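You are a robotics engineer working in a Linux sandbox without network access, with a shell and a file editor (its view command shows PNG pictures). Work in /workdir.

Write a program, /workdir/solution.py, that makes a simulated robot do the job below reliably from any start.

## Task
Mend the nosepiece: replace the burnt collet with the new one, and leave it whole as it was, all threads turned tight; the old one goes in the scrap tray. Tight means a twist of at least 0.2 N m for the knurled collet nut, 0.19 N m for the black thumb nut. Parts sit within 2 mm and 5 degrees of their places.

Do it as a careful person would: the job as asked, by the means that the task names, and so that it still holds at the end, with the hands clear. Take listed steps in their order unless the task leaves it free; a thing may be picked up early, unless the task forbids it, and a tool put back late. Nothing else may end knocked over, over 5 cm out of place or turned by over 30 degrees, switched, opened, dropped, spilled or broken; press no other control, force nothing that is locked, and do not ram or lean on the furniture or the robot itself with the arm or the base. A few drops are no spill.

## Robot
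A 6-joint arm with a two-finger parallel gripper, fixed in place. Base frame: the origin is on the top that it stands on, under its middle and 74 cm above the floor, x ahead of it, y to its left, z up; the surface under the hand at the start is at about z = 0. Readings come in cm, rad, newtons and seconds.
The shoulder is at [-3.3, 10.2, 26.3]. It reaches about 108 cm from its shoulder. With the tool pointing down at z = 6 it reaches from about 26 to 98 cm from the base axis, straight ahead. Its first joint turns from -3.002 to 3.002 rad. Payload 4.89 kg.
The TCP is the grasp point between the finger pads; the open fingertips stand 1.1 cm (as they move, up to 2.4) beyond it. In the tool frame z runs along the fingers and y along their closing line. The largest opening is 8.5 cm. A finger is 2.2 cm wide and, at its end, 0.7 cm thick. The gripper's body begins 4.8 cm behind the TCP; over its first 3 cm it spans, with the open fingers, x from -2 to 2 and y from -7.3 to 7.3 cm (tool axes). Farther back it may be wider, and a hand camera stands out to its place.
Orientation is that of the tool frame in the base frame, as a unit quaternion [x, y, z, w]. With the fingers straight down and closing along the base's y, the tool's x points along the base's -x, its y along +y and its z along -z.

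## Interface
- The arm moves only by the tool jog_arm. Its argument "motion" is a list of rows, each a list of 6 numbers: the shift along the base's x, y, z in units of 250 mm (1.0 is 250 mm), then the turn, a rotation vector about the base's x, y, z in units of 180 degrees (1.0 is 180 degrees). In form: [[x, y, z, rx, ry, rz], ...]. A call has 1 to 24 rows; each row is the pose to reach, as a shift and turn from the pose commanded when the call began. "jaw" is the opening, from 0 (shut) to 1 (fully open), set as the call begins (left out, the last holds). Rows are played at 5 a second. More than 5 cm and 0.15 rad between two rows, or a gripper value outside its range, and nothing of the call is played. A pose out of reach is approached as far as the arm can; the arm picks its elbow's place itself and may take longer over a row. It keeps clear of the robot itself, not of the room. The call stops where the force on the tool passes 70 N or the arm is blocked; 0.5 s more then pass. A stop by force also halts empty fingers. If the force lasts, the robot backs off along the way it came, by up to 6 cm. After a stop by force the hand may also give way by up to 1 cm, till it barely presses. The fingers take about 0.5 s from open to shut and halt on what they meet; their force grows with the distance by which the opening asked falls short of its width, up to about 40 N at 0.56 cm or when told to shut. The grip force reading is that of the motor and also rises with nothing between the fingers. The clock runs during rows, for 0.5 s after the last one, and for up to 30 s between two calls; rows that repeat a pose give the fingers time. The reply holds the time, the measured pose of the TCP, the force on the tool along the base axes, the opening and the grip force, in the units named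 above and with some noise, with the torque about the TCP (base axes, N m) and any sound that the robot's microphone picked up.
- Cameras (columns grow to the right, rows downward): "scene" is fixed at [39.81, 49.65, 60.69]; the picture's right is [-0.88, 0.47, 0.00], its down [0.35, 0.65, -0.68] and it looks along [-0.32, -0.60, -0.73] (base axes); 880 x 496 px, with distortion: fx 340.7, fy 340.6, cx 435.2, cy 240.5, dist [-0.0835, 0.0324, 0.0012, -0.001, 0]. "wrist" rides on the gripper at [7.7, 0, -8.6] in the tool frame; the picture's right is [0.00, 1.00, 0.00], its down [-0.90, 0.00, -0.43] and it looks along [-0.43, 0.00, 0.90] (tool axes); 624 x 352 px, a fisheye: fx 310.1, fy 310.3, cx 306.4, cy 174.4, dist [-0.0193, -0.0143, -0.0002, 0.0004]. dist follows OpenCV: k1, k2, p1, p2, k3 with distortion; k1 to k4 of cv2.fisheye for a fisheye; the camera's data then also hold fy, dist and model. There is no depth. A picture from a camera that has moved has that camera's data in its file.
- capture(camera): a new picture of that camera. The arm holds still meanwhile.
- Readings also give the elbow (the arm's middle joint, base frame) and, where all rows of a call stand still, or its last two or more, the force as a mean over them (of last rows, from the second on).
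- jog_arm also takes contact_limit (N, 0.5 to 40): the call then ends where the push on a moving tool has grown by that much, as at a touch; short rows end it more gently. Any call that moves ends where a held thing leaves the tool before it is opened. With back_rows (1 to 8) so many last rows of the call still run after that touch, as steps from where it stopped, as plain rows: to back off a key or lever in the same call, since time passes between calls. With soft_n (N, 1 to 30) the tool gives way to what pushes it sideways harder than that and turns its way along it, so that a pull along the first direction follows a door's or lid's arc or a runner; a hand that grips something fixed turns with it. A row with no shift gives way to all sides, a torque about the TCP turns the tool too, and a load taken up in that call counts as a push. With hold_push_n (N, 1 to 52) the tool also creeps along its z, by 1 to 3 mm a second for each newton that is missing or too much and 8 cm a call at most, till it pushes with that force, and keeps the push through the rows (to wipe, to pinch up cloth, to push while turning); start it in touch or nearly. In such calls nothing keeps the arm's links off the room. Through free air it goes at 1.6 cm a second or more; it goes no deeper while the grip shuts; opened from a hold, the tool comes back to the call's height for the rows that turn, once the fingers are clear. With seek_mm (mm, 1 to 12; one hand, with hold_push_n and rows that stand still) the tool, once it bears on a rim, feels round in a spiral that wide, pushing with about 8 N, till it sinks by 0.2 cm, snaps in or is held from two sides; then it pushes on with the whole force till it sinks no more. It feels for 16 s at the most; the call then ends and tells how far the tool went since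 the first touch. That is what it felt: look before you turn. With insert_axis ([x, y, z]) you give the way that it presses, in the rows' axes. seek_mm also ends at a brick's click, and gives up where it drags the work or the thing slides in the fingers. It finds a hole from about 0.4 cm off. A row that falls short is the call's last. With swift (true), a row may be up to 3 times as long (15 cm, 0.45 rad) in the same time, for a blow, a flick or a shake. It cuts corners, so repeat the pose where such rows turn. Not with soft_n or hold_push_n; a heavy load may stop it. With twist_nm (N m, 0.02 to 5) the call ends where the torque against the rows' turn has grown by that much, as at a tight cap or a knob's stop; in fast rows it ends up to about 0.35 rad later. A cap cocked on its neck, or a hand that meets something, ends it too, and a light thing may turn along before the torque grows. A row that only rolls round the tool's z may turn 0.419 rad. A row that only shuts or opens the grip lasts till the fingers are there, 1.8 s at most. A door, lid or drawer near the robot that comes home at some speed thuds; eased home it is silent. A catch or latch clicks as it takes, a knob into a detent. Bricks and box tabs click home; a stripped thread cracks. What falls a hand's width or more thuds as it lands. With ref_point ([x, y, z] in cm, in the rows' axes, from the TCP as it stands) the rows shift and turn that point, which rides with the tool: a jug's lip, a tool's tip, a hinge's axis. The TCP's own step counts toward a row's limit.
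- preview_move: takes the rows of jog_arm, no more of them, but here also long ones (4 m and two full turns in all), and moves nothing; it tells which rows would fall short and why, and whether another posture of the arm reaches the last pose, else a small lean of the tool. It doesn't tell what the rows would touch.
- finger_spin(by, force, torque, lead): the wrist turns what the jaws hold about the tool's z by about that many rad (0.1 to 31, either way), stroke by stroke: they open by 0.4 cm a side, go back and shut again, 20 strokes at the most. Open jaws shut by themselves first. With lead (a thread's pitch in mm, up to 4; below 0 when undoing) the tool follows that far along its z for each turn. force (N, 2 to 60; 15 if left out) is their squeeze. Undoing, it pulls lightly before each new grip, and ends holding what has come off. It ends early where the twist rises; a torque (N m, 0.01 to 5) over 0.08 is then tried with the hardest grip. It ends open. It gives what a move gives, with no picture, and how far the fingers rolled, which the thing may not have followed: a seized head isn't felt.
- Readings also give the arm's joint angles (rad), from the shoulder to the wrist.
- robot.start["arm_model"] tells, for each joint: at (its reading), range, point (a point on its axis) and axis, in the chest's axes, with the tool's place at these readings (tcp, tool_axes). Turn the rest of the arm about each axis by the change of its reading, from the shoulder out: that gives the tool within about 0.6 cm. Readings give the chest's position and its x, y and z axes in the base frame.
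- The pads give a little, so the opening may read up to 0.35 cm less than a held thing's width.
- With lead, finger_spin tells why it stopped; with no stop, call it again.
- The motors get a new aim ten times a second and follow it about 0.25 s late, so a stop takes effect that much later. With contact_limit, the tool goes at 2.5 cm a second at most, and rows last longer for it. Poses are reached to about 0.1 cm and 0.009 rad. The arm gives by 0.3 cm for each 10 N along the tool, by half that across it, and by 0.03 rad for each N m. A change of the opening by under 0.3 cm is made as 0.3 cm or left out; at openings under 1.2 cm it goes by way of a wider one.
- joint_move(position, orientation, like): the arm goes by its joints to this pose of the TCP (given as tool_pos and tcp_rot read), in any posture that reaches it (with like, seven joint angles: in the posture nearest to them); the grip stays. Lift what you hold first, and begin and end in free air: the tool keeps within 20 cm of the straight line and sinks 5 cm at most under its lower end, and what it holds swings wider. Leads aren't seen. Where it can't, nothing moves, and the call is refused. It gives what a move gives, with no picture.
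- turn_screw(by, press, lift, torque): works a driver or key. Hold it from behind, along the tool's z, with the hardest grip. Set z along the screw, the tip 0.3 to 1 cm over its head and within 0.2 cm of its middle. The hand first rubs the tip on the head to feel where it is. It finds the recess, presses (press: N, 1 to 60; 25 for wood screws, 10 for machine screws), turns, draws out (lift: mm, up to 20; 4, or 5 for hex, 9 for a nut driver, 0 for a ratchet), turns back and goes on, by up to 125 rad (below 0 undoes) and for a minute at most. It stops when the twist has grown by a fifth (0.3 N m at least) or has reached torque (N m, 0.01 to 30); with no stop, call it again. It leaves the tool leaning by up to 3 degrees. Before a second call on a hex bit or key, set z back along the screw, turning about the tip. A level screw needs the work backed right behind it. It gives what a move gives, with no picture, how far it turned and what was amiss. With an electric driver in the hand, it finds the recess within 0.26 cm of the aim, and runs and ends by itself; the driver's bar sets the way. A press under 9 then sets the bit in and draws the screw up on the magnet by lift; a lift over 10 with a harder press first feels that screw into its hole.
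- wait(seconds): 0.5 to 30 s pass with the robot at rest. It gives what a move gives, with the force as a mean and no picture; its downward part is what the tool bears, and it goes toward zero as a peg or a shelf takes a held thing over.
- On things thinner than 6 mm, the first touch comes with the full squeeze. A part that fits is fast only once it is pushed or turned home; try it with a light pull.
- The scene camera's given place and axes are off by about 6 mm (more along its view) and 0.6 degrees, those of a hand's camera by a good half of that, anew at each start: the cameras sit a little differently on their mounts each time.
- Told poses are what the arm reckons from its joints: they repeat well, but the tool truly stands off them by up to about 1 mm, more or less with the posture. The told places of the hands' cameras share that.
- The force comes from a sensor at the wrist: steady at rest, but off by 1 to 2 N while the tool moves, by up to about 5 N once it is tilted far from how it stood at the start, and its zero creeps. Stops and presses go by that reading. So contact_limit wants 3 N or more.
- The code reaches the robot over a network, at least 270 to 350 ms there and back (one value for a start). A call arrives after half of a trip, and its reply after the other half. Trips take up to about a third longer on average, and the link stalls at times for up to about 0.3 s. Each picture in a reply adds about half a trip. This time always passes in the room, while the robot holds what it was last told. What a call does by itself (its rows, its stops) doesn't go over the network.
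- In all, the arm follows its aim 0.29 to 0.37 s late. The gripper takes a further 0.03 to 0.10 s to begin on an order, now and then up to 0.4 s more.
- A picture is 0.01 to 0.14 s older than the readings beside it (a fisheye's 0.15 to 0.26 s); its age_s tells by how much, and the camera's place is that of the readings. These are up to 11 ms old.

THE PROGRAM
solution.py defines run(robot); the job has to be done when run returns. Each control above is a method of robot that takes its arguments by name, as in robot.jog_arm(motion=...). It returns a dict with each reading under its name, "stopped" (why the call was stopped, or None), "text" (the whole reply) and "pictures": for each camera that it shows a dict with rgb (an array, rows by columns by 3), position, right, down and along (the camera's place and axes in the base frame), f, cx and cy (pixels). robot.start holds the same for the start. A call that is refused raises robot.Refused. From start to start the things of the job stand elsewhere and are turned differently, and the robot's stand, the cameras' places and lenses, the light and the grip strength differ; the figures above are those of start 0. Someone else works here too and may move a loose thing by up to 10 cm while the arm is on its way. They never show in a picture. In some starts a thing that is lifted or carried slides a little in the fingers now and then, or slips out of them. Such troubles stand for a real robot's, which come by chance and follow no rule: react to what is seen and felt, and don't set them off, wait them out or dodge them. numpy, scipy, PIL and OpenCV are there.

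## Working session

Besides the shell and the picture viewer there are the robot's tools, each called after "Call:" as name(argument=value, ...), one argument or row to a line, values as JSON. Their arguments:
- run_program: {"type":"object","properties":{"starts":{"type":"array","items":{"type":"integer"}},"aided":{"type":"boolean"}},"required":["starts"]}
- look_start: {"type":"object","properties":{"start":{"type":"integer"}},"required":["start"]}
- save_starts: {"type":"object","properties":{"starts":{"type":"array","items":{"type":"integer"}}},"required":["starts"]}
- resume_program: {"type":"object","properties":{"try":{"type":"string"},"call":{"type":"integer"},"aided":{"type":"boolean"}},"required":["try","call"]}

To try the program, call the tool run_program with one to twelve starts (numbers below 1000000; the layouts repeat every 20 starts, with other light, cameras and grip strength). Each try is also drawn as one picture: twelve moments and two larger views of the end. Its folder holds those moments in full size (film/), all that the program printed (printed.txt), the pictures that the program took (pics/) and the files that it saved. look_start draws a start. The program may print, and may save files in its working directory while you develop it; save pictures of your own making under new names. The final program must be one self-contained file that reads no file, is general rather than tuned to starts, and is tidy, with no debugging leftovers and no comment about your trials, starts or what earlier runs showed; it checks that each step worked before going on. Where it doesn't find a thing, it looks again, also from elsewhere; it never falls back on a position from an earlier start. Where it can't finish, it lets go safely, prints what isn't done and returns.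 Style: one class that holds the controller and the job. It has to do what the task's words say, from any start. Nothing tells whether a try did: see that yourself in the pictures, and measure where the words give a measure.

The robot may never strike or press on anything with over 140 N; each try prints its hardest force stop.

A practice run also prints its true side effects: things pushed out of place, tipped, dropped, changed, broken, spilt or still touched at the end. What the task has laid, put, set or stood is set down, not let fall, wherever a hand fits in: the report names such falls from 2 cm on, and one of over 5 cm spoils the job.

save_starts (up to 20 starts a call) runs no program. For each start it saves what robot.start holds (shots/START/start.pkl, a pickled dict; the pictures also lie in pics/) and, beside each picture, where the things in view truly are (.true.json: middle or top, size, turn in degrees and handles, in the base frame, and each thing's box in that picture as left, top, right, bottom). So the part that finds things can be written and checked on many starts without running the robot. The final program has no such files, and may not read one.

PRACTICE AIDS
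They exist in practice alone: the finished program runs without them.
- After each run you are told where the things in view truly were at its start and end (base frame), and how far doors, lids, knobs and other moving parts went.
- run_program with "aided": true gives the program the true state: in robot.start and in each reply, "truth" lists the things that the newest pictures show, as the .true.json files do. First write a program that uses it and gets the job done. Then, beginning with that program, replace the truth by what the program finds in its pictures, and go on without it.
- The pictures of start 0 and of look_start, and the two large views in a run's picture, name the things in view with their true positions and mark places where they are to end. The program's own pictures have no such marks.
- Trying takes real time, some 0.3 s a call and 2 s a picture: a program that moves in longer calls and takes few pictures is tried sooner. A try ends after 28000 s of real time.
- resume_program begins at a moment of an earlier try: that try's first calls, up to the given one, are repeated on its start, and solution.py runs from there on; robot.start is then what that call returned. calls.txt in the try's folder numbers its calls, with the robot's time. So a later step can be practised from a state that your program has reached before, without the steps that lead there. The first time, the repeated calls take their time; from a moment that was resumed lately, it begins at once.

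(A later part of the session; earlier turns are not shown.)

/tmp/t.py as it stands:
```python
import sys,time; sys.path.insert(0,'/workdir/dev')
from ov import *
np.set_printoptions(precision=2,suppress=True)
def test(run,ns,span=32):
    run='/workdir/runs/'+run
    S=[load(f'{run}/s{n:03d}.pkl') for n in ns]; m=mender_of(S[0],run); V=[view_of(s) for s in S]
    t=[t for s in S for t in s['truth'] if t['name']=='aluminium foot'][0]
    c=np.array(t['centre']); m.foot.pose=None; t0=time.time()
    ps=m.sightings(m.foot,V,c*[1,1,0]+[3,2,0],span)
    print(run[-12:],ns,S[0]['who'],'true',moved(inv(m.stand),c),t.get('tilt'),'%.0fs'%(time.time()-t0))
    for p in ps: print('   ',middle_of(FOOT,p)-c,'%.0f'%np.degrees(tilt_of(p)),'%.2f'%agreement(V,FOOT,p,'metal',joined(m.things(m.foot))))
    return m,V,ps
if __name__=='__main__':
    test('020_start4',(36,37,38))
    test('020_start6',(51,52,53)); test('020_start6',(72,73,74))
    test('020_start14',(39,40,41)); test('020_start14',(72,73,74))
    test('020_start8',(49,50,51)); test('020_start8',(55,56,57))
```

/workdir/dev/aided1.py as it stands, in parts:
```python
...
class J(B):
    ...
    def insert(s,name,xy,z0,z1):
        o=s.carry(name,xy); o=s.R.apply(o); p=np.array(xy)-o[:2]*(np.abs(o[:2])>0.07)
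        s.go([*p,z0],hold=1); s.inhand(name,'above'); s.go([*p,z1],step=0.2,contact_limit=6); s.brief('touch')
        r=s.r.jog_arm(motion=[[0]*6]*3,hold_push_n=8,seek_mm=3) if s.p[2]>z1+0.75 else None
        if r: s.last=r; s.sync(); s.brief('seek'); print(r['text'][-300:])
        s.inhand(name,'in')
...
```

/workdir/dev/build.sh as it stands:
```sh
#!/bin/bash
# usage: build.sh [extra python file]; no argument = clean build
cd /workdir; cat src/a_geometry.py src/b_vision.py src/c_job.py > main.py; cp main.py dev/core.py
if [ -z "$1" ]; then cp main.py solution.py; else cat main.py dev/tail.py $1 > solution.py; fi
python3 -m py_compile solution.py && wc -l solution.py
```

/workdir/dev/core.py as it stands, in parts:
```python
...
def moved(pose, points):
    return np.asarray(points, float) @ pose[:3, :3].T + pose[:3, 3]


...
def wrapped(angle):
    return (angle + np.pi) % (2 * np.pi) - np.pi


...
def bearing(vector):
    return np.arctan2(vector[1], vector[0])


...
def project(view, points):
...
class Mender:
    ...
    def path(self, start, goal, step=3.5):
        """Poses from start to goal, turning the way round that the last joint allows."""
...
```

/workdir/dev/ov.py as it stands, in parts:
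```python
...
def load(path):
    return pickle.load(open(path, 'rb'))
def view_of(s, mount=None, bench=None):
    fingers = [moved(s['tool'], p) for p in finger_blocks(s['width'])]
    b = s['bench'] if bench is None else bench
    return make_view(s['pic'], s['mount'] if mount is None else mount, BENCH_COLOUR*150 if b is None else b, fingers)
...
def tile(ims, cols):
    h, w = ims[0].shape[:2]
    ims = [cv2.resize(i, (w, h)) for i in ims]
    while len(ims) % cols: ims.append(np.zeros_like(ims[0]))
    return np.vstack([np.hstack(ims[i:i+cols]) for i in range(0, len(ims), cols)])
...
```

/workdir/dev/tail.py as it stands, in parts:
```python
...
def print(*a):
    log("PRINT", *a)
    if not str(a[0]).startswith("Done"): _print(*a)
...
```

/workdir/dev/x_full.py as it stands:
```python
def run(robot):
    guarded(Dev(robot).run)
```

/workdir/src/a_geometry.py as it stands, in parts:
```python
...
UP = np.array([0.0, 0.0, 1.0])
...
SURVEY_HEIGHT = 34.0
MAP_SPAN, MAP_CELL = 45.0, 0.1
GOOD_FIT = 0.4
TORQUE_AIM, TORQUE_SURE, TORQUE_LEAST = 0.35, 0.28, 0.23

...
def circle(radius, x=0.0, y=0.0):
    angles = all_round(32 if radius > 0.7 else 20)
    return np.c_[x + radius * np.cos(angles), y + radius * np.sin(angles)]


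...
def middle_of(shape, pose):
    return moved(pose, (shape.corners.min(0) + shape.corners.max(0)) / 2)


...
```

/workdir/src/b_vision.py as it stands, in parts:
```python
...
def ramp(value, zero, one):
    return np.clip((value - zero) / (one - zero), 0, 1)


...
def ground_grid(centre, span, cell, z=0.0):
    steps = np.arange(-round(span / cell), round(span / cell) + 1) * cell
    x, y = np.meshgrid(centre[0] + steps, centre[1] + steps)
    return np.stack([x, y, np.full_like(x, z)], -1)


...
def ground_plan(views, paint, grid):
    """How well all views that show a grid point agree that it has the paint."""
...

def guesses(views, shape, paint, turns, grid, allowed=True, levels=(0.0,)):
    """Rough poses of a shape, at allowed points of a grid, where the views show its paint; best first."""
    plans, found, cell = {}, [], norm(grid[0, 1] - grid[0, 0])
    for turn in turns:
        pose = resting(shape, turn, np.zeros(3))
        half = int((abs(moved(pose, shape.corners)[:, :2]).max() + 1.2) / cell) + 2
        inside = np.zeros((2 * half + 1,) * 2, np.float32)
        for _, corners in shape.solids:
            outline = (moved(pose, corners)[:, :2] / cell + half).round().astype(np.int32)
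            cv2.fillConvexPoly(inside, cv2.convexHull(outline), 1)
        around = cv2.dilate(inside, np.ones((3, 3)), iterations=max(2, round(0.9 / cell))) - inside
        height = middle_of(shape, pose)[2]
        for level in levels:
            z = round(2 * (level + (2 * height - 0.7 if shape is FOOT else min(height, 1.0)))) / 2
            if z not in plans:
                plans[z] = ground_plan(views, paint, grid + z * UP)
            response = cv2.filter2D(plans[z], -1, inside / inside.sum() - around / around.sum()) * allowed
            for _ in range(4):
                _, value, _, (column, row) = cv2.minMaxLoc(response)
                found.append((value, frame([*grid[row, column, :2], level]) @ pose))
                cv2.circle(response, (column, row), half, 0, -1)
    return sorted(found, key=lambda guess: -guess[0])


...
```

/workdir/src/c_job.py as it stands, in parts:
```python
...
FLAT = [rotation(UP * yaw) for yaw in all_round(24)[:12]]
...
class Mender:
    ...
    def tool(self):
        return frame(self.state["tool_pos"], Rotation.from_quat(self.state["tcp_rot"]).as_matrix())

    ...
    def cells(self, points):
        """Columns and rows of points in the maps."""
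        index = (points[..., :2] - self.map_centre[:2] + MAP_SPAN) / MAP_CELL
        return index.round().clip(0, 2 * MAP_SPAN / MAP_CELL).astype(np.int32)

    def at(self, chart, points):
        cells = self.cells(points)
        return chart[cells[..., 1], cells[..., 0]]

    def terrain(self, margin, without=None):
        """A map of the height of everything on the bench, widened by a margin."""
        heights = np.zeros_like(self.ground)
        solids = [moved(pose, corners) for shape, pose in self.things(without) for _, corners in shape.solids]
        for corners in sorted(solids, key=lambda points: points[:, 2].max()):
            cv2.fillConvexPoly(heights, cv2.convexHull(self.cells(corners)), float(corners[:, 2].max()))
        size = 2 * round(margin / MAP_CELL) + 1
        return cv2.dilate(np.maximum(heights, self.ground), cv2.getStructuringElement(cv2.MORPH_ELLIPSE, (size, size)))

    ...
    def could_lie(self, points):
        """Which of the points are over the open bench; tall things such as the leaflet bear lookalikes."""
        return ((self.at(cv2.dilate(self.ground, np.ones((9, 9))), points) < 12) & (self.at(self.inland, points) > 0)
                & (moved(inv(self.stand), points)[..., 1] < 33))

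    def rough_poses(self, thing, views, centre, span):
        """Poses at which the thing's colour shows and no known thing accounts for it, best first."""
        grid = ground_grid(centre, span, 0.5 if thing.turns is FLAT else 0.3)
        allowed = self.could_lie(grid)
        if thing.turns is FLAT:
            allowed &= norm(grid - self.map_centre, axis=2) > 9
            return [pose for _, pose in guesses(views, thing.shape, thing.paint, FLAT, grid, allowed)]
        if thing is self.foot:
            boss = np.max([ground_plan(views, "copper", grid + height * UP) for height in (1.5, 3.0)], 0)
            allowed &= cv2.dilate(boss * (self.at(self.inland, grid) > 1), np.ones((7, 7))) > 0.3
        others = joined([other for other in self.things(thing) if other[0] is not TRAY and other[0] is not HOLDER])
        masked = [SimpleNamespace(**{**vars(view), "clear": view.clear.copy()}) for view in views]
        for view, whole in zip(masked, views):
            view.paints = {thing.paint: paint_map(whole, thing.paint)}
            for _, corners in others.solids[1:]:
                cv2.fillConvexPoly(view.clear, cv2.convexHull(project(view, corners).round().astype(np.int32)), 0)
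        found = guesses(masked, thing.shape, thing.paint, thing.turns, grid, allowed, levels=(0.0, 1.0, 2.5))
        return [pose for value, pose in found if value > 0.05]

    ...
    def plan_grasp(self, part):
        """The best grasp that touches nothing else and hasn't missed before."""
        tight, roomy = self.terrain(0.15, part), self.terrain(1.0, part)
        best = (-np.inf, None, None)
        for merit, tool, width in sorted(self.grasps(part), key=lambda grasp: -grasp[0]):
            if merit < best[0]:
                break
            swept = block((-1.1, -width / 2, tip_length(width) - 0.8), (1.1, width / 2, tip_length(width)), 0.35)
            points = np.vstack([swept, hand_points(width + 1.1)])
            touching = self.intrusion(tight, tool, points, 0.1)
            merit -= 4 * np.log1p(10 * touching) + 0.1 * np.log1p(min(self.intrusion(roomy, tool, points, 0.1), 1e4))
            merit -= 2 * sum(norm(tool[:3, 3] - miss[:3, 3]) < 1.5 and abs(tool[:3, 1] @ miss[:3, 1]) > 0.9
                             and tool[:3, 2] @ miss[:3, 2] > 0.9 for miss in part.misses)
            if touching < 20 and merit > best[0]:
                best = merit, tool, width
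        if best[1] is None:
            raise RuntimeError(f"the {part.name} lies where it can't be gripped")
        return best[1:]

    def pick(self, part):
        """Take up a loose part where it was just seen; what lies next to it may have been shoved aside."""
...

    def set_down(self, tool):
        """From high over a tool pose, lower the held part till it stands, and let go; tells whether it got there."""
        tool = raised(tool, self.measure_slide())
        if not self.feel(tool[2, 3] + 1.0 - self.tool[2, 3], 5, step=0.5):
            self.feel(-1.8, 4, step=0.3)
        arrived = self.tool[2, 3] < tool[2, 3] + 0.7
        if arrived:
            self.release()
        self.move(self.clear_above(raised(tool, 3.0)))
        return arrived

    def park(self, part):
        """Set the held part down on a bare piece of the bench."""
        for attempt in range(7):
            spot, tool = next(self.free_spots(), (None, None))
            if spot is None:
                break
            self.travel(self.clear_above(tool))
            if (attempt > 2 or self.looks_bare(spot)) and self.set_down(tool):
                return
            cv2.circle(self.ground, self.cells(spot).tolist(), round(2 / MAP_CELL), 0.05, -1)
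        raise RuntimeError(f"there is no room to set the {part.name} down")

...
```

```bash
cd /workdir && python3 - <<'E'
p='src/c_job.py'; s=open(p).read()
s=s.replace('''        grid = ground_grid(centre, span, 0.5 if thing.turns is FLAT else 0.3)
        allowed = self.could_lie(grid)
        if thing.turns is FLAT:
            allowed &= norm(grid - self.map_centre, axis=2) > 9
            return [pose for _, pose in guesses(views, thing.shape, thing.paint, FLAT, grid, allowed)]
        if thing is self.foot:
            boss = np.max([ground_plan(views, "copper", grid + height * UP) for height in (1.5, 3.0)], 0)
            allowed &= cv2.dilate(boss * (self.at(self.inland, grid) > 1), np.ones((7, 7))) > 0.3
''','''        grid = ground_grid(centre, span, 0.5 if thing.turns is FLAT else 0.3)
        weight = self.could_lie(grid)
        if thing.turns is FLAT:
            weight &= norm(grid - self.map_centre, axis=2) > 9
            return [pose for _, pose in guesses(views, thing.shape, thing.paint, FLAT, grid, weight)]
        if thing is self.foot:
            boss = np.max([ground_plan(views, "copper", grid + height * UP) for height in (1.5, 3.0)], 0)
            weight = weight * ramp(self.at(self.inland, grid), 1, 4) * (0.5 + cv2.dilate(boss, np.ones((7, 7))))
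''')
s=s.replace("thing.turns, grid, allowed, levels","thing.turns, grid, weight, levels")
s=s.replace('''        if best[1] is None:
            raise RuntimeError(f"the {part.name} lies where it can't be gripped")
''','''        if best[1] is None:
            self.shun(middle_of(part.shape, part.pose), TALL)
            part.pose = None
            raise InterruptedError(f"what looks like the {part.name} lies where it can't be gripped")
''')
s=s.replace('''            cv2.circle(self.ground, self.cells(spot).tolist(), round(2 / MAP_CELL), 0.05, -1)
''','''            self.shun(spot, 0.05)
''')
s=s.replace('''    def terrain(self, margin, without=None):''','''    def shun(self, spot, height):
        """Note in the map that something stands round a spot."""
        patch = cv2.circle(np.zeros_like(self.ground), self.cells(spot).tolist(), round(2 / MAP_CELL), height, -1)
        self.ground = np.maximum(self.ground, patch)

    def terrain(self, margin, without=None):''')
s=s.replace('''        return ((self.at(cv2.dilate(self.ground, np.ones((9, 9))), points) < 12) & (self.at(self.inland, points) > 0)
''','''        return ((self.at(cv2.dilate(self.ground, np.ones((9, 9))), points) < TALL) & (self.at(self.inland, points) > 0)
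''')
s=s.replace('''    def set_down(self, tool):
        """From high over a tool pose, lower the held part till it stands, and let go; tells whether it got there."""
''','''    def set_down(self, tool, allowance=0.7):
        """Lower the held part till it stands; let go if that is near enough to a tool pose, and tell whether it is."""
''')
s=s.replace("arrived = self.tool[2, 3] < tool[2, 3] + 0.7","arrived = self.tool[2, 3] < tool[2, 3] + allowance")
s=s.replace("and self.set_down(tool):\n                return","and self.set_down(tool, 0.7 * (attempt + 1)):\n                return")
open(p,'w').write(s)
p='src/a_geometry.py'; s=open(p).read()
s=s.replace("MAP_SPAN, MAP_CELL = 45.0, 0.1\n","MAP_SPAN, MAP_CELL = 45.0, 0.1\nTALL = 12.0\n")
open(p,'w').write(s)
p='src/b_vision.py'; s=open(p).read()
s=s.replace('''grid, allowed=True, levels=(0.0,)):
    """Rough poses of a shape, at allowed points of a grid, where the views show its paint; best first."""''','''grid, weight=1.0, levels=(0.0,)):
    """Rough poses of a shape on a weighted grid, where the views show its paint in its outline; best first."""''')
s=s.replace("around.sum()) * allowed","around.sum()) * weight")
open(p,'w').write(s)
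E
dev/build.sh dev/x_recover.py; cat >> /tmp/t.py <<'E'
    test('021_start8',(74,75,76)); test('021_start2',(65,66,67)); test('021_start2',(116,117,118)); test('021_start4',(56,57,58)); test('021_start7',(109,110,111))
E
python3 /tmp/t.py
```

```text
1459 solution.py
s/020_start4 (36, 37, 38) ['circle_round', 'locate', 'handle'] true [-0.03 -8.24  0.93] 0 5s
    [-0.06  0.01  0.06] 0 0.77
    [  1.09 -23.67   1.38] 110 0.45
    [  4.95 -18.89   0.59] 131 0.40
s/020_start6 (51, 52, 53) ['circle_round', 'locate', 'handle'] true [ -0.01 -10.62   2.74] 90 5s
    [-0.03  0.07  0.11] 89 0.52
    [ 21.77 -27.96   0.11] 120 0.32
    [-16.59  -2.45  -0.78] 0 0.33
s/020_start6 (72, 73, 74) ['circle_round', 'locate', 'handle'] true [ -0.01 -10.62   2.74] 90 6s
    [  2.5  -27.46  -0.51] 71 0.54
    [0.03 0.01 0.05] 91 0.54
    [-17.72  -4.56  -0.61] 0 0.22
/020_start14 (39, 40, 41) ['circle_round', 'locate', 'handle'] true [ 0.07 -8.11  2.31] 86 6s
    [ 0.04 -0.1  -0.1 ] 86 0.59
    [  3.06 -29.28   0.32] 88 0.53
    [  6.79 -24.96   1.03] 19 0.40
    [ 16.79 -21.23   0.51] 126 0.35
    [-19.02  -5.32   0.03] 173 0.31
/020_start14 (72, 73, 74) ['circle_round', 'inspect', '<genexpr>'] true [ 0.07 -8.11  2.31] 86 6s
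    [ 0.04 -0.11 -0.04] 86 0.57
s/020_start8 (49, 50, 51) ['circle_round', 'locate', 'handle'] true [  5.66 -14.8    1.38] 113 5s
    [-0.24  0.06  0.08] 109 0.53
    [  2.04 -31.22   0.48] 108 0.37
    [ 14.23 -30.61   1.64] 167 0.31
s/020_start8 (55, 56, 57) ['circle_round', 'locate', 'handle'] true [  5.66 -14.8    1.38] 113 5s
    [-0.17  0.05  0.07] 112 0.50
    [  1.53 -31.28   0.42] 108 0.40
    [ 14.28 -30.14   2.09] 169 0.33
s/021_start8 (74, 75, 76) ['circle_round', 'locate', 'handle'] true [  0.07 -10.59   0.93] 180 5s
    [-0.16  0.03 -0.  ] 180 0.73
    [ -4.63 -24.55   2.75] 132 0.39
    [-16.9   25.53   1.22] 49 0.39
s/021_start2 (65, 66, 67) ['circle_round', 'locate', 'handle'] true [  0.52 -11.75   0.98] 180 6s
    [ 0.01  0.09 -0.02] 180 0.66
    [-29.12  27.99   1.54] 66 0.41
    [15.16 24.87  1.85] 126 0.34
s/021_start2 (116, 117, 118) ['circle_round', 'locate', 'handle'] true [ -0.38 -12.05   0.98] 180 5s
    [ 0.03  0.01 -0.07] 180 0.65
    [12.29 26.26  0.94] 125 0.33
    [-28.28  28.06   1.89] 120 0.31
s/021_start4 (56, 57, 58) ['circle_round', 'locate', 'handle'] true [ -0.24 -11.14   0.97] 180 5s
    [-0.02  0.    0.  ] 180 0.76
    [  0.37 -26.26   3.53] 101 0.54
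    [  5.7  -21.52   0.79] 131 0.43
    [-20.92  -7.96   0.98] 0 0.30
    [ 24.17 -18.19   3.78] 54 0.34
s/021_start7 (109, 110, 111) ['circle_round', 'locate', 'handle'] true [ 8.82 -9.59  0.91] 180 5s
    [-0.08 -0.12  0.03] 180 0.67
    [ 22.87 -20.7    2.93] 129 0.43
    [ -9.3  -10.56   1.51] 102 0.36
    [ 13.64 -28.43   1.87] 67 0.33
```

```bash
cd /workdir && dev/build.sh && awk 'length>120{print FILENAME": "FNR": "length}' src/*.py; python3 -m pyflakes solution.py 2>&1 | head; python3 -m pycodestyle --max-line-length=120 solution.py 2>&1 | head; dev/build.sh dev/x_full.py
```

```text
1347 solution.py
python3.13: No module named pyflakes
python3.13: No module named pycodestyle
1430 solution.py
```

Call:
run_program(
  starts=[100,102,103,104,106,109,112,113,116,118,119,111],
  aided=true,
)

```text
start 100: the program ran to its end; ended at 1393 s after 659 calls; force stops 0; side effects: none; picture: runs/022_start100/film.png
truly, at the start (base frame, cm): new collet middle [73.3, 19.8, 2.0], turned 127.0 degrees; aluminium foot middle [75.0, 10.0, 7.6], turned -180.0 degrees; knurled collet nut middle [75.0, 10.0, 5.1], turned -180.0 degrees; black thumb nut middle [79.8, 10.0, 8.6], turned -180.0 degrees; black thumb nut middle [70.2, 10.0, 8.6], turned -180.0 degrees; gun scrap top [51.2, -3.4, 0.4], turned -152.0 degrees; white collet holder middle [55.0, 12.0, 1.1], turned 180.0 degrees; scrap tray middle [51.2, -3.4, 1.5], turned -152.0 degrees
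truly, at the end (base frame, cm): aluminium foot middle [75.0, 10.0, 7.5], turned 180.0 degrees; knurled collet nut middle [75.0, 10.0, 5.1], turned 2.0 degrees; black thumb nut middle [79.8, 10.0, 8.6], turned 159.0 degrees; black thumb nut middle [70.2, 10.0, 8.6], turned 73.0 degrees; burnt collet middle [51.3, -3.6, 2.4], turned 165.0 degrees; gun scrap top [51.2, -3.4, 0.4], turned -152.0 degrees; scrap tray middle [51.2, -3.4, 1.5], turned -152.0 degrees; white collet holder middle [55.0, 12.0, 1.1], turned 180.0 degrees; pencil middle [51.0, -32.0, 0.4], turned -168.0 degrees; two-way radio middle [28.0, -29.0, 9.3], turned -168.0 degrees

start 102: the program ran to its end; ended at 885 s after 401 calls; force stops 0; side effects: none; picture: runs/022_start102/film.png
truly, at the start (base frame, cm): new collet middle [64.0, 4.5, 2.0], turned -108.0 degrees; aluminium foot middle [80.0, -5.0, 7.6], turned 0.0 degrees; knurled collet nut middle [80.0, -5.0, 5.1], turned 0.0 degrees; black thumb nut middle [75.2, -5.0, 8.6], turned 0.0 degrees; black thumb nut middle [84.8, -5.0, 8.6], turned 0.0 degrees; gun scrap top [96.3, 14.7, 0.4], turned -9.0 degrees; leaflet middle [57.1, 20.2, 13.3], turned -6.0 degrees
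truly, at the end (base frame, cm): new collet middle [67.7, 5.7, 0.8], turned -66.0 degrees; aluminium foot middle [80.1, -22.0, 1.0], turned -30.0 degrees; knurled collet nut middle [80.0, -15.0, 0.9], turned 42.0 degrees; black thumb nut middle [69.0, -5.0, 1.1], turned -36.0 degrees; black thumb nut middle [90.9, -5.0, 1.1], turned -38.0 degrees; burnt collet middle [96.1, 14.5, 2.4], turned 0.0 degrees; gun scrap top [96.3, 14.7, 0.4], turned -9.0 degrees; leaflet middle [57.1, 20.2, 13.3], turned -6.0 degrees; scrap tray middle [96.3, 14.7, 1.5], turned -9.0 degrees
Trying again: the new collet has moved.
Trying again: the new collet slipped out of the fingers.
Stopped: the new collet is nowhere to be seen. Not done: put the new collet in; screw the collet nut on; put the foot on; screw the left thumb nut on; screw the right thumb nut on; see that the burnt collet is still in the tray.

start 103: the program ran to its end; ended at 1377 s after 650 calls; force stops 0; side effects: none; picture: runs/022_start103/film.png
truly, at the start (base frame, cm): new collet middle [75.3, 15.3, 2.0], turned -63.0 degrees; aluminium foot middle [75.0, 5.0, 7.6], turned -180.0 degrees; knurled collet nut middle [75.0, 5.0, 5.1], turned -180.0 degrees; black thumb nut middle [79.8, 5.0, 8.6], turned -180.0 degrees; black thumb nut middle [70.2, 5.0, 8.6], turned -180.0 degrees; gun scrap top [58.2, -14.5, 0.4], turned -165.0 degrees; two-way radio middle [28.0, -34.0, 9.3], turned -168.0 degrees; pencil middle [51.0, -37.0, 0.4], turned -168.0 degrees; scrap tray middle [58.2, -14.5, 1.5], turned -165.0 degrees
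truly, at the end (base frame, cm): aluminium foot middle [75.0, 5.1, 7.5], turned 180.0 degrees; knurled collet nut middle [75.0, 5.0, 5.1], turned -1.0 degrees; black thumb nut middle [79.8, 5.0, 8.6], turned 105.0 degrees; black thumb nut middle [70.2, 5.0, 8.6], turned 177.0 degrees; burnt collet middle [58.5, -14.7, 2.4], turned 150.0 degrees; gun scrap top [58.2, -14.5, 0.4], turned -165.0 degrees; scrap tray middle [58.2, -14.5, 1.5], turned -165.0 degrees; pencil middle [51.0, -37.0, 0.4], turned -168.0 degrees; white collet holder middle [55.0, 7.0, 1.1], turned -180.0 degrees; two-way radio middle [28.0, -34.0, 9.3], turned -168.0 degrees; leaflet middle [96.5, -20.5, 13.3], turned 165.0 degrees
Trying again: the left thumb nut slipped out of the fingers.

start 104: the program ran to its end; ended at 1283 s after 613 calls; force stops 0; side effects: none; picture: runs/022_start104/film.png
truly, at the start (base frame, cm): new collet middle [57.5, 4.4, 2.0], turned 78.0 degrees; aluminium foot middle [75.0, -5.0, 7.6], turned -180.0 degrees; knurled collet nut middle [75.0, -5.0, 5.1], turned -180.0 degrees; black thumb nut middle [79.8, -5.0, 8.6], turned -180.0 degrees; black thumb nut middle [70.2, -5.0, 8.6], turned -180.0 degrees; gun scrap top [62.3, -17.9, 0.4], turned 146.0 degrees
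truly, at the end (base frame, cm): aluminium foot middle [75.0, -4.9, 7.5], turned 180.0 degrees; knurled collet nut middle [75.0, -5.0, 5.1], turned 0.0 degrees; black thumb nut middle [79.8, -5.0, 8.6], turned 179.0 degrees; black thumb nut middle [70.2, -5.0, 8.6], turned 177.0 degrees; burnt collet middle [62.5, -17.7, 2.4], turned 150.0 degrees; gun scrap top [62.3, -17.9, 0.4], turned 146.0 degrees; scrap tray middle [62.3, -17.9, 1.5], turned 146.0 degrees; white collet holder middle [55.0, -3.0, 1.1], turned 180.0 degrees; pencil middle [51.0, -47.0, 0.4], turned -168.0 degrees; leaflet middle [97.0, -24.1, 13.3], turned -172.0 degrees

start 106: the program ran to its end; ended at 1701 s after 813 calls; force stops 0; side effects: none; picture: runs/022_start106/film.png
truly, at the start (base frame, cm): new collet middle [58.8, 15.1, 0.8], turned 167.0 degrees; aluminium foot middle [75.0, 0.0, 7.6], turned -180.0 degrees; knurled collet nut middle [75.0, 0.0, 5.1], turned -180.0 degrees; black thumb nut middle [79.8, 0.0, 8.6], turned -180.0 degrees; black thumb nut middle [70.2, 0.0, 8.6], turned -180.0 degrees; gun scrap top [53.8, -5.7, 0.4], turned 176.0 degrees; scrap tray middle [53.8, -5.7, 1.5], turned 176.0 degrees; white collet holder middle [58.0, 7.0, 1.1], turned 165.0 degrees
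truly, at the end (base frame, cm): aluminium foot middle [75.1, 0.1, 7.5], turned 180.0 degrees; knurled collet nut middle [75.0, 0.0, 5.1], turned -5.0 degrees; black thumb nut middle [79.8, 0.0, 8.6], turned 165.0 degrees; black thumb nut middle [70.2, 0.0, 8.6], turned -146.0 degrees; burnt collet middle [54.0, -5.8, 2.4], turned 136.0 degrees; gun scrap top [53.8, -5.7, 0.4], turned 176.0 degrees; scrap tray middle [53.8, -5.7, 1.5], turned 176.0 degrees; white collet holder middle [57.9, 7.1, 1.1], turned 166.0 degrees; pencil middle [51.0, -42.0, 0.4], turned -168.0 degrees; two-way radio middle [28.0, -39.0, 9.3], turned -168.0 degrees
Trying again: the new collet slipped out of the fingers.
Trying again: the collet nut has moved.

start 109: the program ran to its end; ended at 1269 s after 594 calls; force stops 0; side effects: none; picture: runs/022_start109/film.png
truly, at the start (base frame, cm): new collet middle [68.1, 16.1, 2.0], turned -130.0 degrees; aluminium foot middle [75.0, 0.0, 7.6], turned -180.0 degrees; knurled collet nut middle [75.0, 0.0, 5.1], turned -180.0 degrees; black thumb nut middle [79.8, 0.0, 8.6], turned -180.0 degrees; black thumb nut middle [70.2, 0.0, 8.6], turned -180.0 degrees; gun scrap top [50.0, -9.3, 0.4], turned -178.0 degrees; white collet holder middle [55.0, 2.0, 1.1], turned -180.0 degrees; scrap tray middle [50.0, -9.3, 1.5], turned -178.0 degrees
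truly, at the end (base frame, cm): aluminium foot middle [75.1, 0.0, 7.5], turned 180.0 degrees; knurled collet nut middle [75.0, 0.0, 5.1], turned -5.0 degrees; black thumb nut middle [79.8, 0.0, 8.6], turned 159.0 degrees; black thumb nut middle [70.2, 0.0, 8.6], turned 177.0 degrees; burnt collet middle [50.2, -9.5, 2.4], turned 150.0 degrees; gun scrap top [50.0, -9.3, 0.4], turned -178.0 degrees; scrap tray middle [50.0, -9.3, 1.5], turned -178.0 degrees; white collet holder middle [55.0, 2.0, 1.1], turned -180.0 degrees; pencil middle [51.0, -42.0, 0.4], turned -168.0 degrees; two-way radio middle [28.0, -39.0, 9.3], turned -168.0 degrees

start 112: the program ran to its end; ended at 1374 s after 675 calls; force stops 0; side effects: none; picture: runs/022_start112/film.png
truly, at the start (base frame, cm): new collet middle [31.6, -78.2, 2.0], turned -111.0 degrees; aluminium foot middle [19.9, -75.0, 7.5], turned 90.0 degrees; knurled collet nut middle [19.9, -75.0, 5.1], turned 90.0 degrees; black thumb nut middle [19.9, -79.8, 8.6], turned 90.0 degrees; black thumb nut middle [19.9, -70.2, 8.6], turned 90.0 degrees; burnt collet middle [19.9, -75.0, 5.6], turned 90.0 degrees; gun scrap top [6.3, -58.5, 0.4], turned 83.0 degrees; leaflet middle [-1.5, -98.0, 13.3], turned 80.0 degrees
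truly, at the end (base frame, cm): new collet middle [20.0, -75.0, 5.6], turned -79.0 degrees; aluminium foot middle [20.0, -75.0, 7.5], turned 90.0 degrees; knurled collet nut middle [19.9, -75.0, 5.1], turned -88.0 degrees; black thumb nut middle [19.9, -79.8, 8.6], turned 84.0 degrees; black thumb nut middle [19.9, -70.2, 8.6], turned 77.0 degrees; burnt collet middle [6.2, -58.6, 2.4], turned 67.0 degrees; gun scrap top [6.3, -58.5, 0.4], turned 83.0 degrees; scrap tray middle [6.3, -58.5, 1.5], turned 83.0 degrees; white collet holder middle [21.9, -55.0, 1.1], turned 90.0 degrees; pencil middle [-22.1, -51.0, 0.4], turned 102.0 degrees; leaflet middle [-1.5, -98.0, 13.3], turned 80.0 degrees; two-way radio middle [-19.1, -28.0, 9.2], turned 102.0 degrees
Trying again: the new collet slipped out of the fingers.

start 113: the program ran to its end; ended at 1402 s after 648 calls; force stops 0; side effects: none; picture: runs/022_start113/film.png
truly, at the start (base frame, cm): new collet middle [65.8, -0.2, 2.0], turned 90.0 degrees; aluminium foot middle [80.0, -5.0, 7.6], turned 0.0 degrees; knurled collet nut middle [80.0, -5.0, 5.1], turned 0.0 degrees; black thumb nut middle [75.2, -5.0, 8.6], turned 0.0 degrees; black thumb nut middle [84.8, -5.0, 8.6], turned 0.0 degrees; gun scrap top [95.7, 8.8, 0.4], turned -7.0 degrees
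truly, at the end (base frame, cm): new collet middle [80.0, -5.0, 5.6], turned 104.0 degrees; aluminium foot middle [80.0, -5.0, 7.5], turned -1.0 degrees; knurled collet nut middle [80.0, -5.0, 5.1], turned -179.0 degrees; black thumb nut middle [75.2, -5.0, 8.6], turned -6.0 degrees; black thumb nut middle [84.8, -5.0, 8.6], turned -2.0 degrees; burnt collet middle [95.5, 8.6, 2.4], turned 1.0 degrees; gun scrap top [95.7, 8.8, 0.4], turned -7.0 degrees; scrap tray middle [95.7, 8.8, 1.5], turned -7.0 degrees; white collet holder middle [100.0, -7.0, 1.1], turned 0.0 degrees; pencil middle [104.0, 37.0, 0.4], turned 12.0 degrees; leaflet middle [60.8, 19.1, 13.3], turned -8.0 degrees

start 116: the program ran to its end; ended at 1439 s after 651 calls; force stops 0; side effects: none; picture: runs/022_start116/film.png
truly, at the start (base frame, cm): new collet middle [76.8, 11.6, 2.0], turned 18.0 degrees; aluminium foot middle [75.0, 5.0, 7.6], turned -180.0 degrees; knurled collet nut middle [75.0, 5.0, 5.1], turned -180.0 degrees; black thumb nut middle [79.8, 5.0, 8.6], turned -180.0 degrees; black thumb nut middle [70.2, 5.0, 8.6], turned -180.0 degrees; gun scrap top [51.6, -10.8, 0.4], turned -162.0 degrees; white collet holder middle [55.0, 7.0, 1.1], turned -180.0 degrees; scrap tray middle [51.6, -10.8, 1.5], turned -162.0 degrees
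truly, at the end (base frame, cm): aluminium foot middle [75.0, 5.1, 7.5], turned 179.0 degrees; knurled collet nut middle [75.0, 5.0, 5.1], turned -12.0 degrees; black thumb nut middle [79.8, 5.0, 8.6], turned -175.0 degrees; black thumb nut middle [70.2, 5.0, 8.6], turned 174.0 degrees; burnt collet middle [51.8, -11.0, 2.4], turned 150.0 degrees; gun scrap top [51.6, -10.8, 0.4], turned -162.0 degrees; scrap tray middle [51.6, -10.8, 1.5], turned -162.0 degrees; white collet holder middle [55.0, 7.0, 1.1], turned -180.0 degrees; pencil middle [51.0, -37.0, 0.4], turned -168.0 degrees; two-way radio middle [28.0, -34.0, 9.3], turned -168.0 degrees
Trying again: the foot slipped out of the fingers.
Trying again: the foot slipped out of the fingers.

start 118: the program ran to its end; ended at 1356 s after 633 calls; force stops 0; side effects: none; picture: runs/022_start118/film.png
truly, at the start (base frame, cm): new collet middle [66.4, 19.3, 2.0], turned 167.0 degrees; aluminium foot middle [75.0, 0.0, 7.6], turned -180.0 degrees; knurled collet nut middle [75.0, 0.0, 5.1], turned -180.0 degrees; black thumb nut middle [79.8, 0.0, 8.6], turned -180.0 degrees; black thumb nut middle [70.2, 0.0, 8.6], turned -180.0 degrees; gun scrap top [52.0, -14.2, 0.4], turned -163.0 degrees; two-way radio middle [28.0, -39.0, 9.3], turned -168.0 degrees; pencil middle [51.0, -42.0, 0.4], turned -168.0 degrees; scrap tray middle [52.0, -14.2, 1.5], turned -163.0 degrees
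truly, at the end (base frame, cm): aluminium foot middle [75.1, 0.1, 7.5], turned 180.0 degrees; knurled collet nut middle [75.0, 0.0, 5.1], turned -6.0 degrees; black thumb nut middle [79.8, 0.0, 8.6], turned 171.0 degrees; black thumb nut middle [70.2, 0.0, 8.6], turned -178.0 degrees; burnt collet middle [52.0, -14.4, 2.4], turned 150.0 degrees; gun scrap top [52.0, -14.2, 0.4], turned -163.0 degrees; scrap tray middle [52.0, -14.2, 1.5], turned -163.0 degrees; white collet holder middle [55.0, 2.0, 1.1], turned -180.0 degrees; pencil middle [51.0, -42.0, 0.4], turned -168.0 degrees; leaflet middle [84.0, -23.3, 13.3], turned 165.0 degrees; two-way radio middle [28.0, -39.0, 9.3], turned -168.0 degrees
Trying again: the foot slipped out of the fingers.

start 119: the program ran to its end; ended at 1310 s after 592 calls; force stops 0; side effects: none; picture: runs/022_start119/film.png
truly, at the start (base frame, cm): new collet middle [81.9, 25.7, 2.0], turned 18.0 degrees; aluminium foot middle [75.0, 10.0, 7.6], turned -180.0 degrees; knurled collet nut middle [75.0, 10.0, 5.1], turned -180.0 degrees; black thumb nut middle [79.8, 10.0, 8.6], turned -180.0 degrees; black thumb nut middle [70.2, 10.0, 8.6], turned -180.0 degrees; gun scrap top [51.1, -1.4, 0.4], turned 153.0 degrees; white collet holder middle [55.0, 12.0, 1.1], turned 180.0 degrees; scrap tray middle [51.1, -1.4, 1.5], turned 153.0 degrees
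truly, at the end (base frame, cm): aluminium foot middle [75.0, 10.0, 7.5], turned 180.0 degrees; knurled collet nut middle [75.0, 10.0, 5.1], turned 2.0 degrees; black thumb nut middle [79.8, 10.0, 8.6], turned 178.0 degrees; black thumb nut middle [70.2, 10.0, 8.6], turned 178.0 degrees; burnt collet middle [50.9, -1.4, 2.4], turned 165.0 degrees; gun scrap top [51.1, -1.4, 0.4], turned 153.0 degrees; scrap tray middle [51.1, -1.4, 1.5], turned 153.0 degrees; white collet holder middle [55.0, 12.0, 1.1], turned 180.0 degrees; pencil middle [51.0, -32.0, 0.4], turned -168.0 degrees; two-way radio middle [28.0, -29.0, 9.3], turned -168.0 degrees; leaflet middle [86.6, -22.9, 13.3], turned 177.0 degrees

start 111: the program ran to its end; ended at 1279 s after 601 calls; force stops 0; side effects: none; picture: runs/022_start111/film.png
truly, at the start (base frame, cm): new collet middle [71.4, -5.8, 2.0], turned 115.0 degrees; aluminium foot middle [75.0, 0.0, 7.6], turned -180.0 degrees; knurled collet nut middle [75.0, 0.0, 5.1], turned -180.0 degrees; black thumb nut middle [79.8, 0.0, 8.6], turned -180.0 degrees; black thumb nut middle [70.2, 0.0, 8.6], turned -180.0 degrees; gun scrap top [60.5, -18.2, 0.4], turned -178.0 degrees; pencil middle [51.0, -42.0, 0.4], turned -168.0 degrees; two-way radio middle [28.0, -39.0, 9.3], turned -168.0 degrees; scrap tray middle [60.5, -18.2, 1.5], turned -178.0 degrees
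truly, at the end (base frame, cm): aluminium foot middle [75.0, 0.0, 7.5], turned 180.0 degrees; knurled collet nut middle [75.0, 0.0, 5.1], turned 0.0 degrees; black thumb nut middle [79.8, 0.0, 8.6], turned 173.0 degrees; black thumb nut middle [70.2, 0.0, 8.6], turned 172.0 degrees; burnt collet middle [60.5, -18.3, 2.4], turned 151.0 degrees; gun scrap top [60.5, -18.2, 0.4], turned -178.0 degrees; scrap tray middle [60.5, -18.2, 1.5], turned -178.0 degrees; white collet holder middle [55.0, 2.0, 1.1], turned 180.0 degrees; pencil middle [51.0, -42.0, 0.4], turned -168.0 degrees; two-way radio middle [28.0, -39.0, 9.3], turned -168.0 degrees
```

```bash
cd /workdir && grep -v "settle left\|free?" runs/022_start102/log.txt | sed -n '/== put_on new/,$p' | cut -c1-170; cat > /tmp/v.py <<'E'
import sys,re; sys.path.insert(0,'/workdir/dev')
from ov import *
run='/workdir/runs/022_start102'
ims=[]
fs=sorted(glob.glob(run+'/s*.pkl'))
k=[i for i,f in enumerate(fs) if load(f)['who'][1]=='locate']
for f in fs[k[0]:k[0]+6]:
    s=load(f); v=view_of(s); im=s['pic']['rgb'][...,::-1].copy()
    p=project(v,np.array([[67.7,5.7,0.8]]))[0].astype(int); cv2.circle(im,tuple(p.tolist()),28,(0,255,0),1); ims.append(im)
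cv2.imwrite('/workdir/viz/g.png',tile(ims,2))
E
python3 /tmp/v.py
```

```text
t  528 s025 == put_on new collet calls 225
t  547 s028   identify new collet 0.65 at [-15.49   9.45   2.54] tilt 5 err [ 0.46 -0.04  0.56] true tilt 0 n37 5.5s
t  547 s028   plan new collet w 1.2 z 5.24 slant 3 pitch 3 [-0.44  0.    4.68] q6 -0.96 intr 0.00 8.8s
t  564 s029   still new collet False at [-15.49   9.45   2.54] tilt 5 err [ 0.46 -0.04  0.56] true tilt 0
PRINT Trying again: the new collet has moved.
t  584 s032   identify new collet 0.72 at [-16.02   9.52   2.03] tilt 0 err [-0.07  0.02  0.06] true tilt 0 n37 2.0s
t  584 s032   plan new collet w 1.2 z 4.74 slant 0 pitch 0 [-0.45  0.    4.68] q6 -2.26 intr 0.00 11.8s
t  607 s033   still new collet True at [-16.02   9.52   2.03] tilt 0 err [-0.07  0.02  0.06] true tilt 0
t  625 s034   still new collet True at [-16.02   9.52   2.03] tilt 0 err [-0.07  0.02  0.06] true tilt 0
PRINT Trying again: the new collet slipped out of the fingers.
t  646 s037   sight new collet 0.40 at [-12.31  10.76   0.84] tilt 96 err [-0.06  0.07  0.06] true tilt 97 n16 0.8s
t  666 s040   identify new collet 0.35 at [-12.31  10.76   0.78] tilt 94 err [-0.06  0.07  0.  ] true tilt 97 n37 2.0s
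t  684 s043   sight new collet 0.46 at [-12.28  10.71   0.89] tilt 94 err [-0.03  0.02  0.12] true tilt 97 n16 0.8s
t  708 s046   identify new collet 0.31 at [-12.29  10.73   0.84] tilt 96 err [-0.03  0.04  0.06] true tilt 97 n37 3.1s
t  727 s049   sight new collet 0.24 at [-12.27  10.47   0.65] tilt 106 err [-0.02 -0.22 -0.13] true tilt 97 n13 0.9s
t  746 s052   sight new collet 0.49 at [-12.27  10.87   0.67] tilt 94 err [-0.02  0.18 -0.1 ] true tilt 97 n16 3.1s
t  765 s055   identify new collet 0.34 at [-12.31  10.77   0.73] tilt 96 err [-0.06  0.08 -0.04] true tilt 97 n37 8.2s
t  805 s061   sight new collet 0.42 at [-12.3   10.81   0.75] tilt 96 err [-0.05  0.12 -0.03] true tilt 97 n16 3.1s
t  805 s061   sight new collet 0.29 at [-10.07  32.83   1.73] tilt 19 err [ 2.15 22.14  0.94] true tilt 97 n16 2.3s
t  825 s064   identify new collet 0.34 at [-12.32  10.77   0.74] tilt 96 err [-0.07  0.08 -0.04] true tilt 97 n37 2.4s
t  844 s067   identify new collet 0.00 None n1 0.1s
t  862 s070   sight new collet 0.38 at [-12.38  10.71   0.83] tilt 97 err [-0.13  0.02  0.05] true tilt 97 n16 1.6s
t  881 s073   identify new collet 0.35 at [-12.31  10.78   0.78] tilt 99 err [-0.06  0.09  0.  ] true tilt 97 n37 4.9s
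PRINT Stopped: the new collet is nowhere to be seen. Not done: put the new collet in; screw the collet nut on; put the foot on; screw the left thumb nut on; screw the rig
```

View /workdir/viz/g.png

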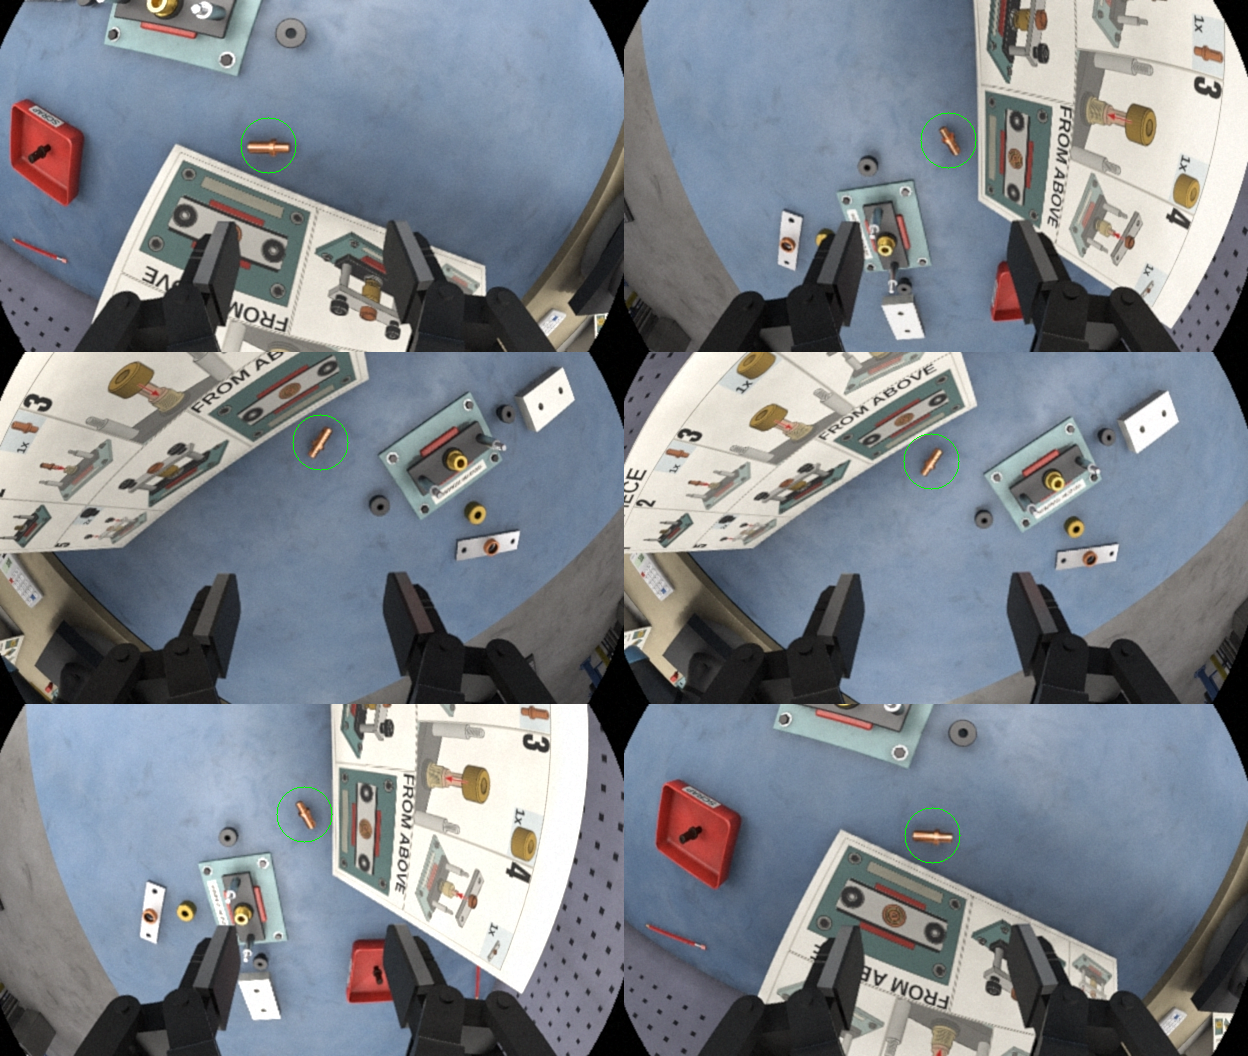

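View /workdir/runs/022_start102/ground.png

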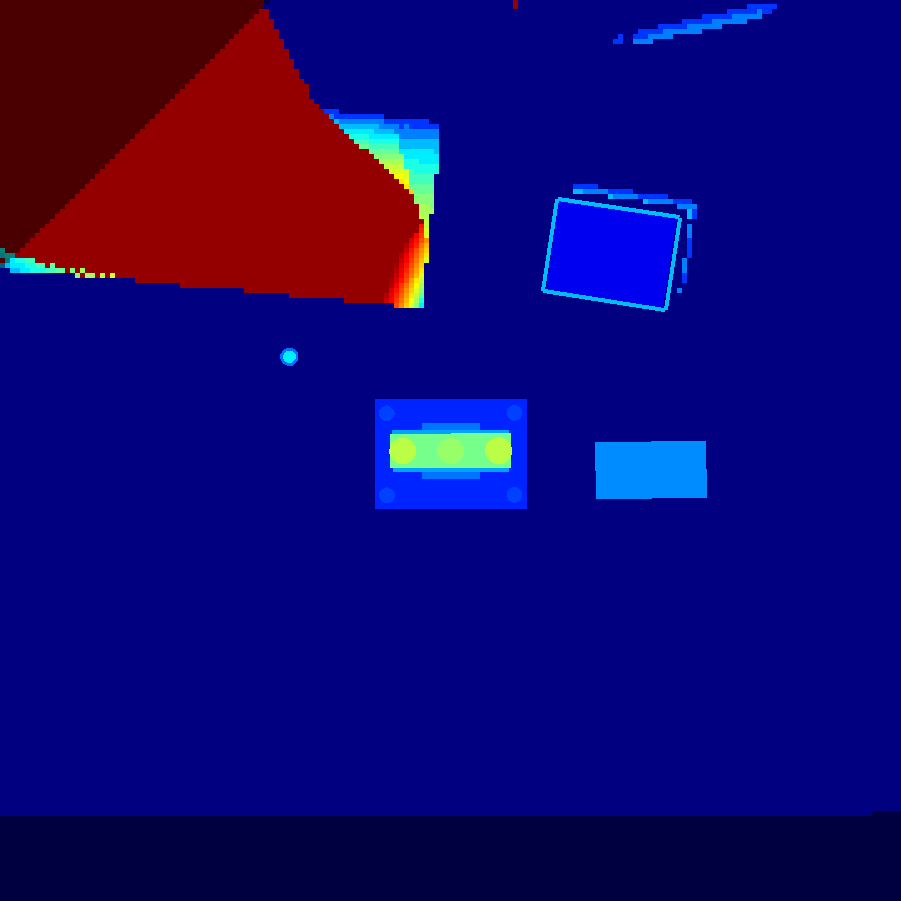

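```bash
cd /workdir && python3 - <<'E'
import sys; sys.path.insert(0,'/workdir/dev')
from ov import *
np.set_printoptions(precision=1,suppress=True)
seen=set()
for run in sorted(glob.glob('runs/022_*')+glob.glob('runs/017_*')):
    k=int(run.split('start')[1])%20
    if k in seen: continue
    for f in sorted(glob.glob(run+'/s0*.pkl'))[5:12]:
        s=load(f); t=[t for t in s['truth'] if t['name']=='leaflet']
        if t:
            seen.add(k); t=t[0]; print(k, moved(inv(s['stand']),t['centre']), t['size'], round(wrapped(np.radians(t['yaw'])-bearing(s['stand'][:3,0]))*57.3), t.get('tilt')); break
E
grep -h "identify new collet" runs/0{18,19,20,22}_*/log.txt | awk '{for(i=1;i<=NF;i++) if($i=="collet") s=$(i+1); for(i=1;i<=NF;i++) if($i=="true") t=$(i+2); if (t>45) printf "%s ", s}'; echo
```

```text
1 [-23.2  28.5  13.4] [42.0, 19.3, 26.5] 17 0
10 [-15.2  31.   13.3] [42.0, 19.3, 26.5] 2 0
11 [-28.4  24.2  13.4] [42.0, 19.3, 26.5] -11 0
13 [-19.4  24.   13.3] [42.0, 19.3, 26.5] -7 0
14 [-24.8  22.7  13.3] [42.0, 19.3, 26.5] 20 0
15 [-14.4  20.9  13.3] [42.0, 19.3, 26.5] 19 0
16 [-18.6  32.   13.3] [42.0, 19.3, 26.5] 12 0
17 [-24.   21.9  13.3] [42.0, 19.3, 26.5] 11 0
3 [-21.6  25.4  13.4] [42.0, 19.3, 26.5] -15 0
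5 [-22.6  31.1  13.3] [42.0, 19.3, 26.5] 12 0
7 [-26.2  23.5  13.3] [42.0, 19.3, 26.5] 2 0
8 [-10.1  26.1  13.3] [42.0, 19.3, 26.5] 2 0
0 [-18.   32.5  13.3] [42.0, 19.3, 26.5] 8 0
2 [-22.8  25.3  13.3] [42.0, 19.3, 26.5] -6 0
4 [-21.9  19.3  13.3] [42.0, 19.3, 26.5] 8 0
6 [-16.7  28.6  13.3] [42.0, 19.3, 26.5] -7 0
9 [-20.4  23.2  13.3] [42.0, 19.3, 26.5] 3 0
12 [-22.8  21.5  13.3] [42.0, 19.3, 26.5] -10 0
18 [-9.  23.4 13.3] [42.0, 19.3, 26.5] -15 0
19 [-11.3  32.9  13.3] [42.0, 19.3, 26.5] -3 0
0.44 0.44 0.47 0.45 0.20 0.17 0.25 0.22 0.23 0.22 0.20 0.45 0.49 0.51 0.45 0.49 0.48 0.47 0.05 0.01 0.54 0.53 0.47 0.49 0.50 0.35 0.31 0.34 0.34 0.00 0.35 0.46 0.49 0.46 0.44 
```

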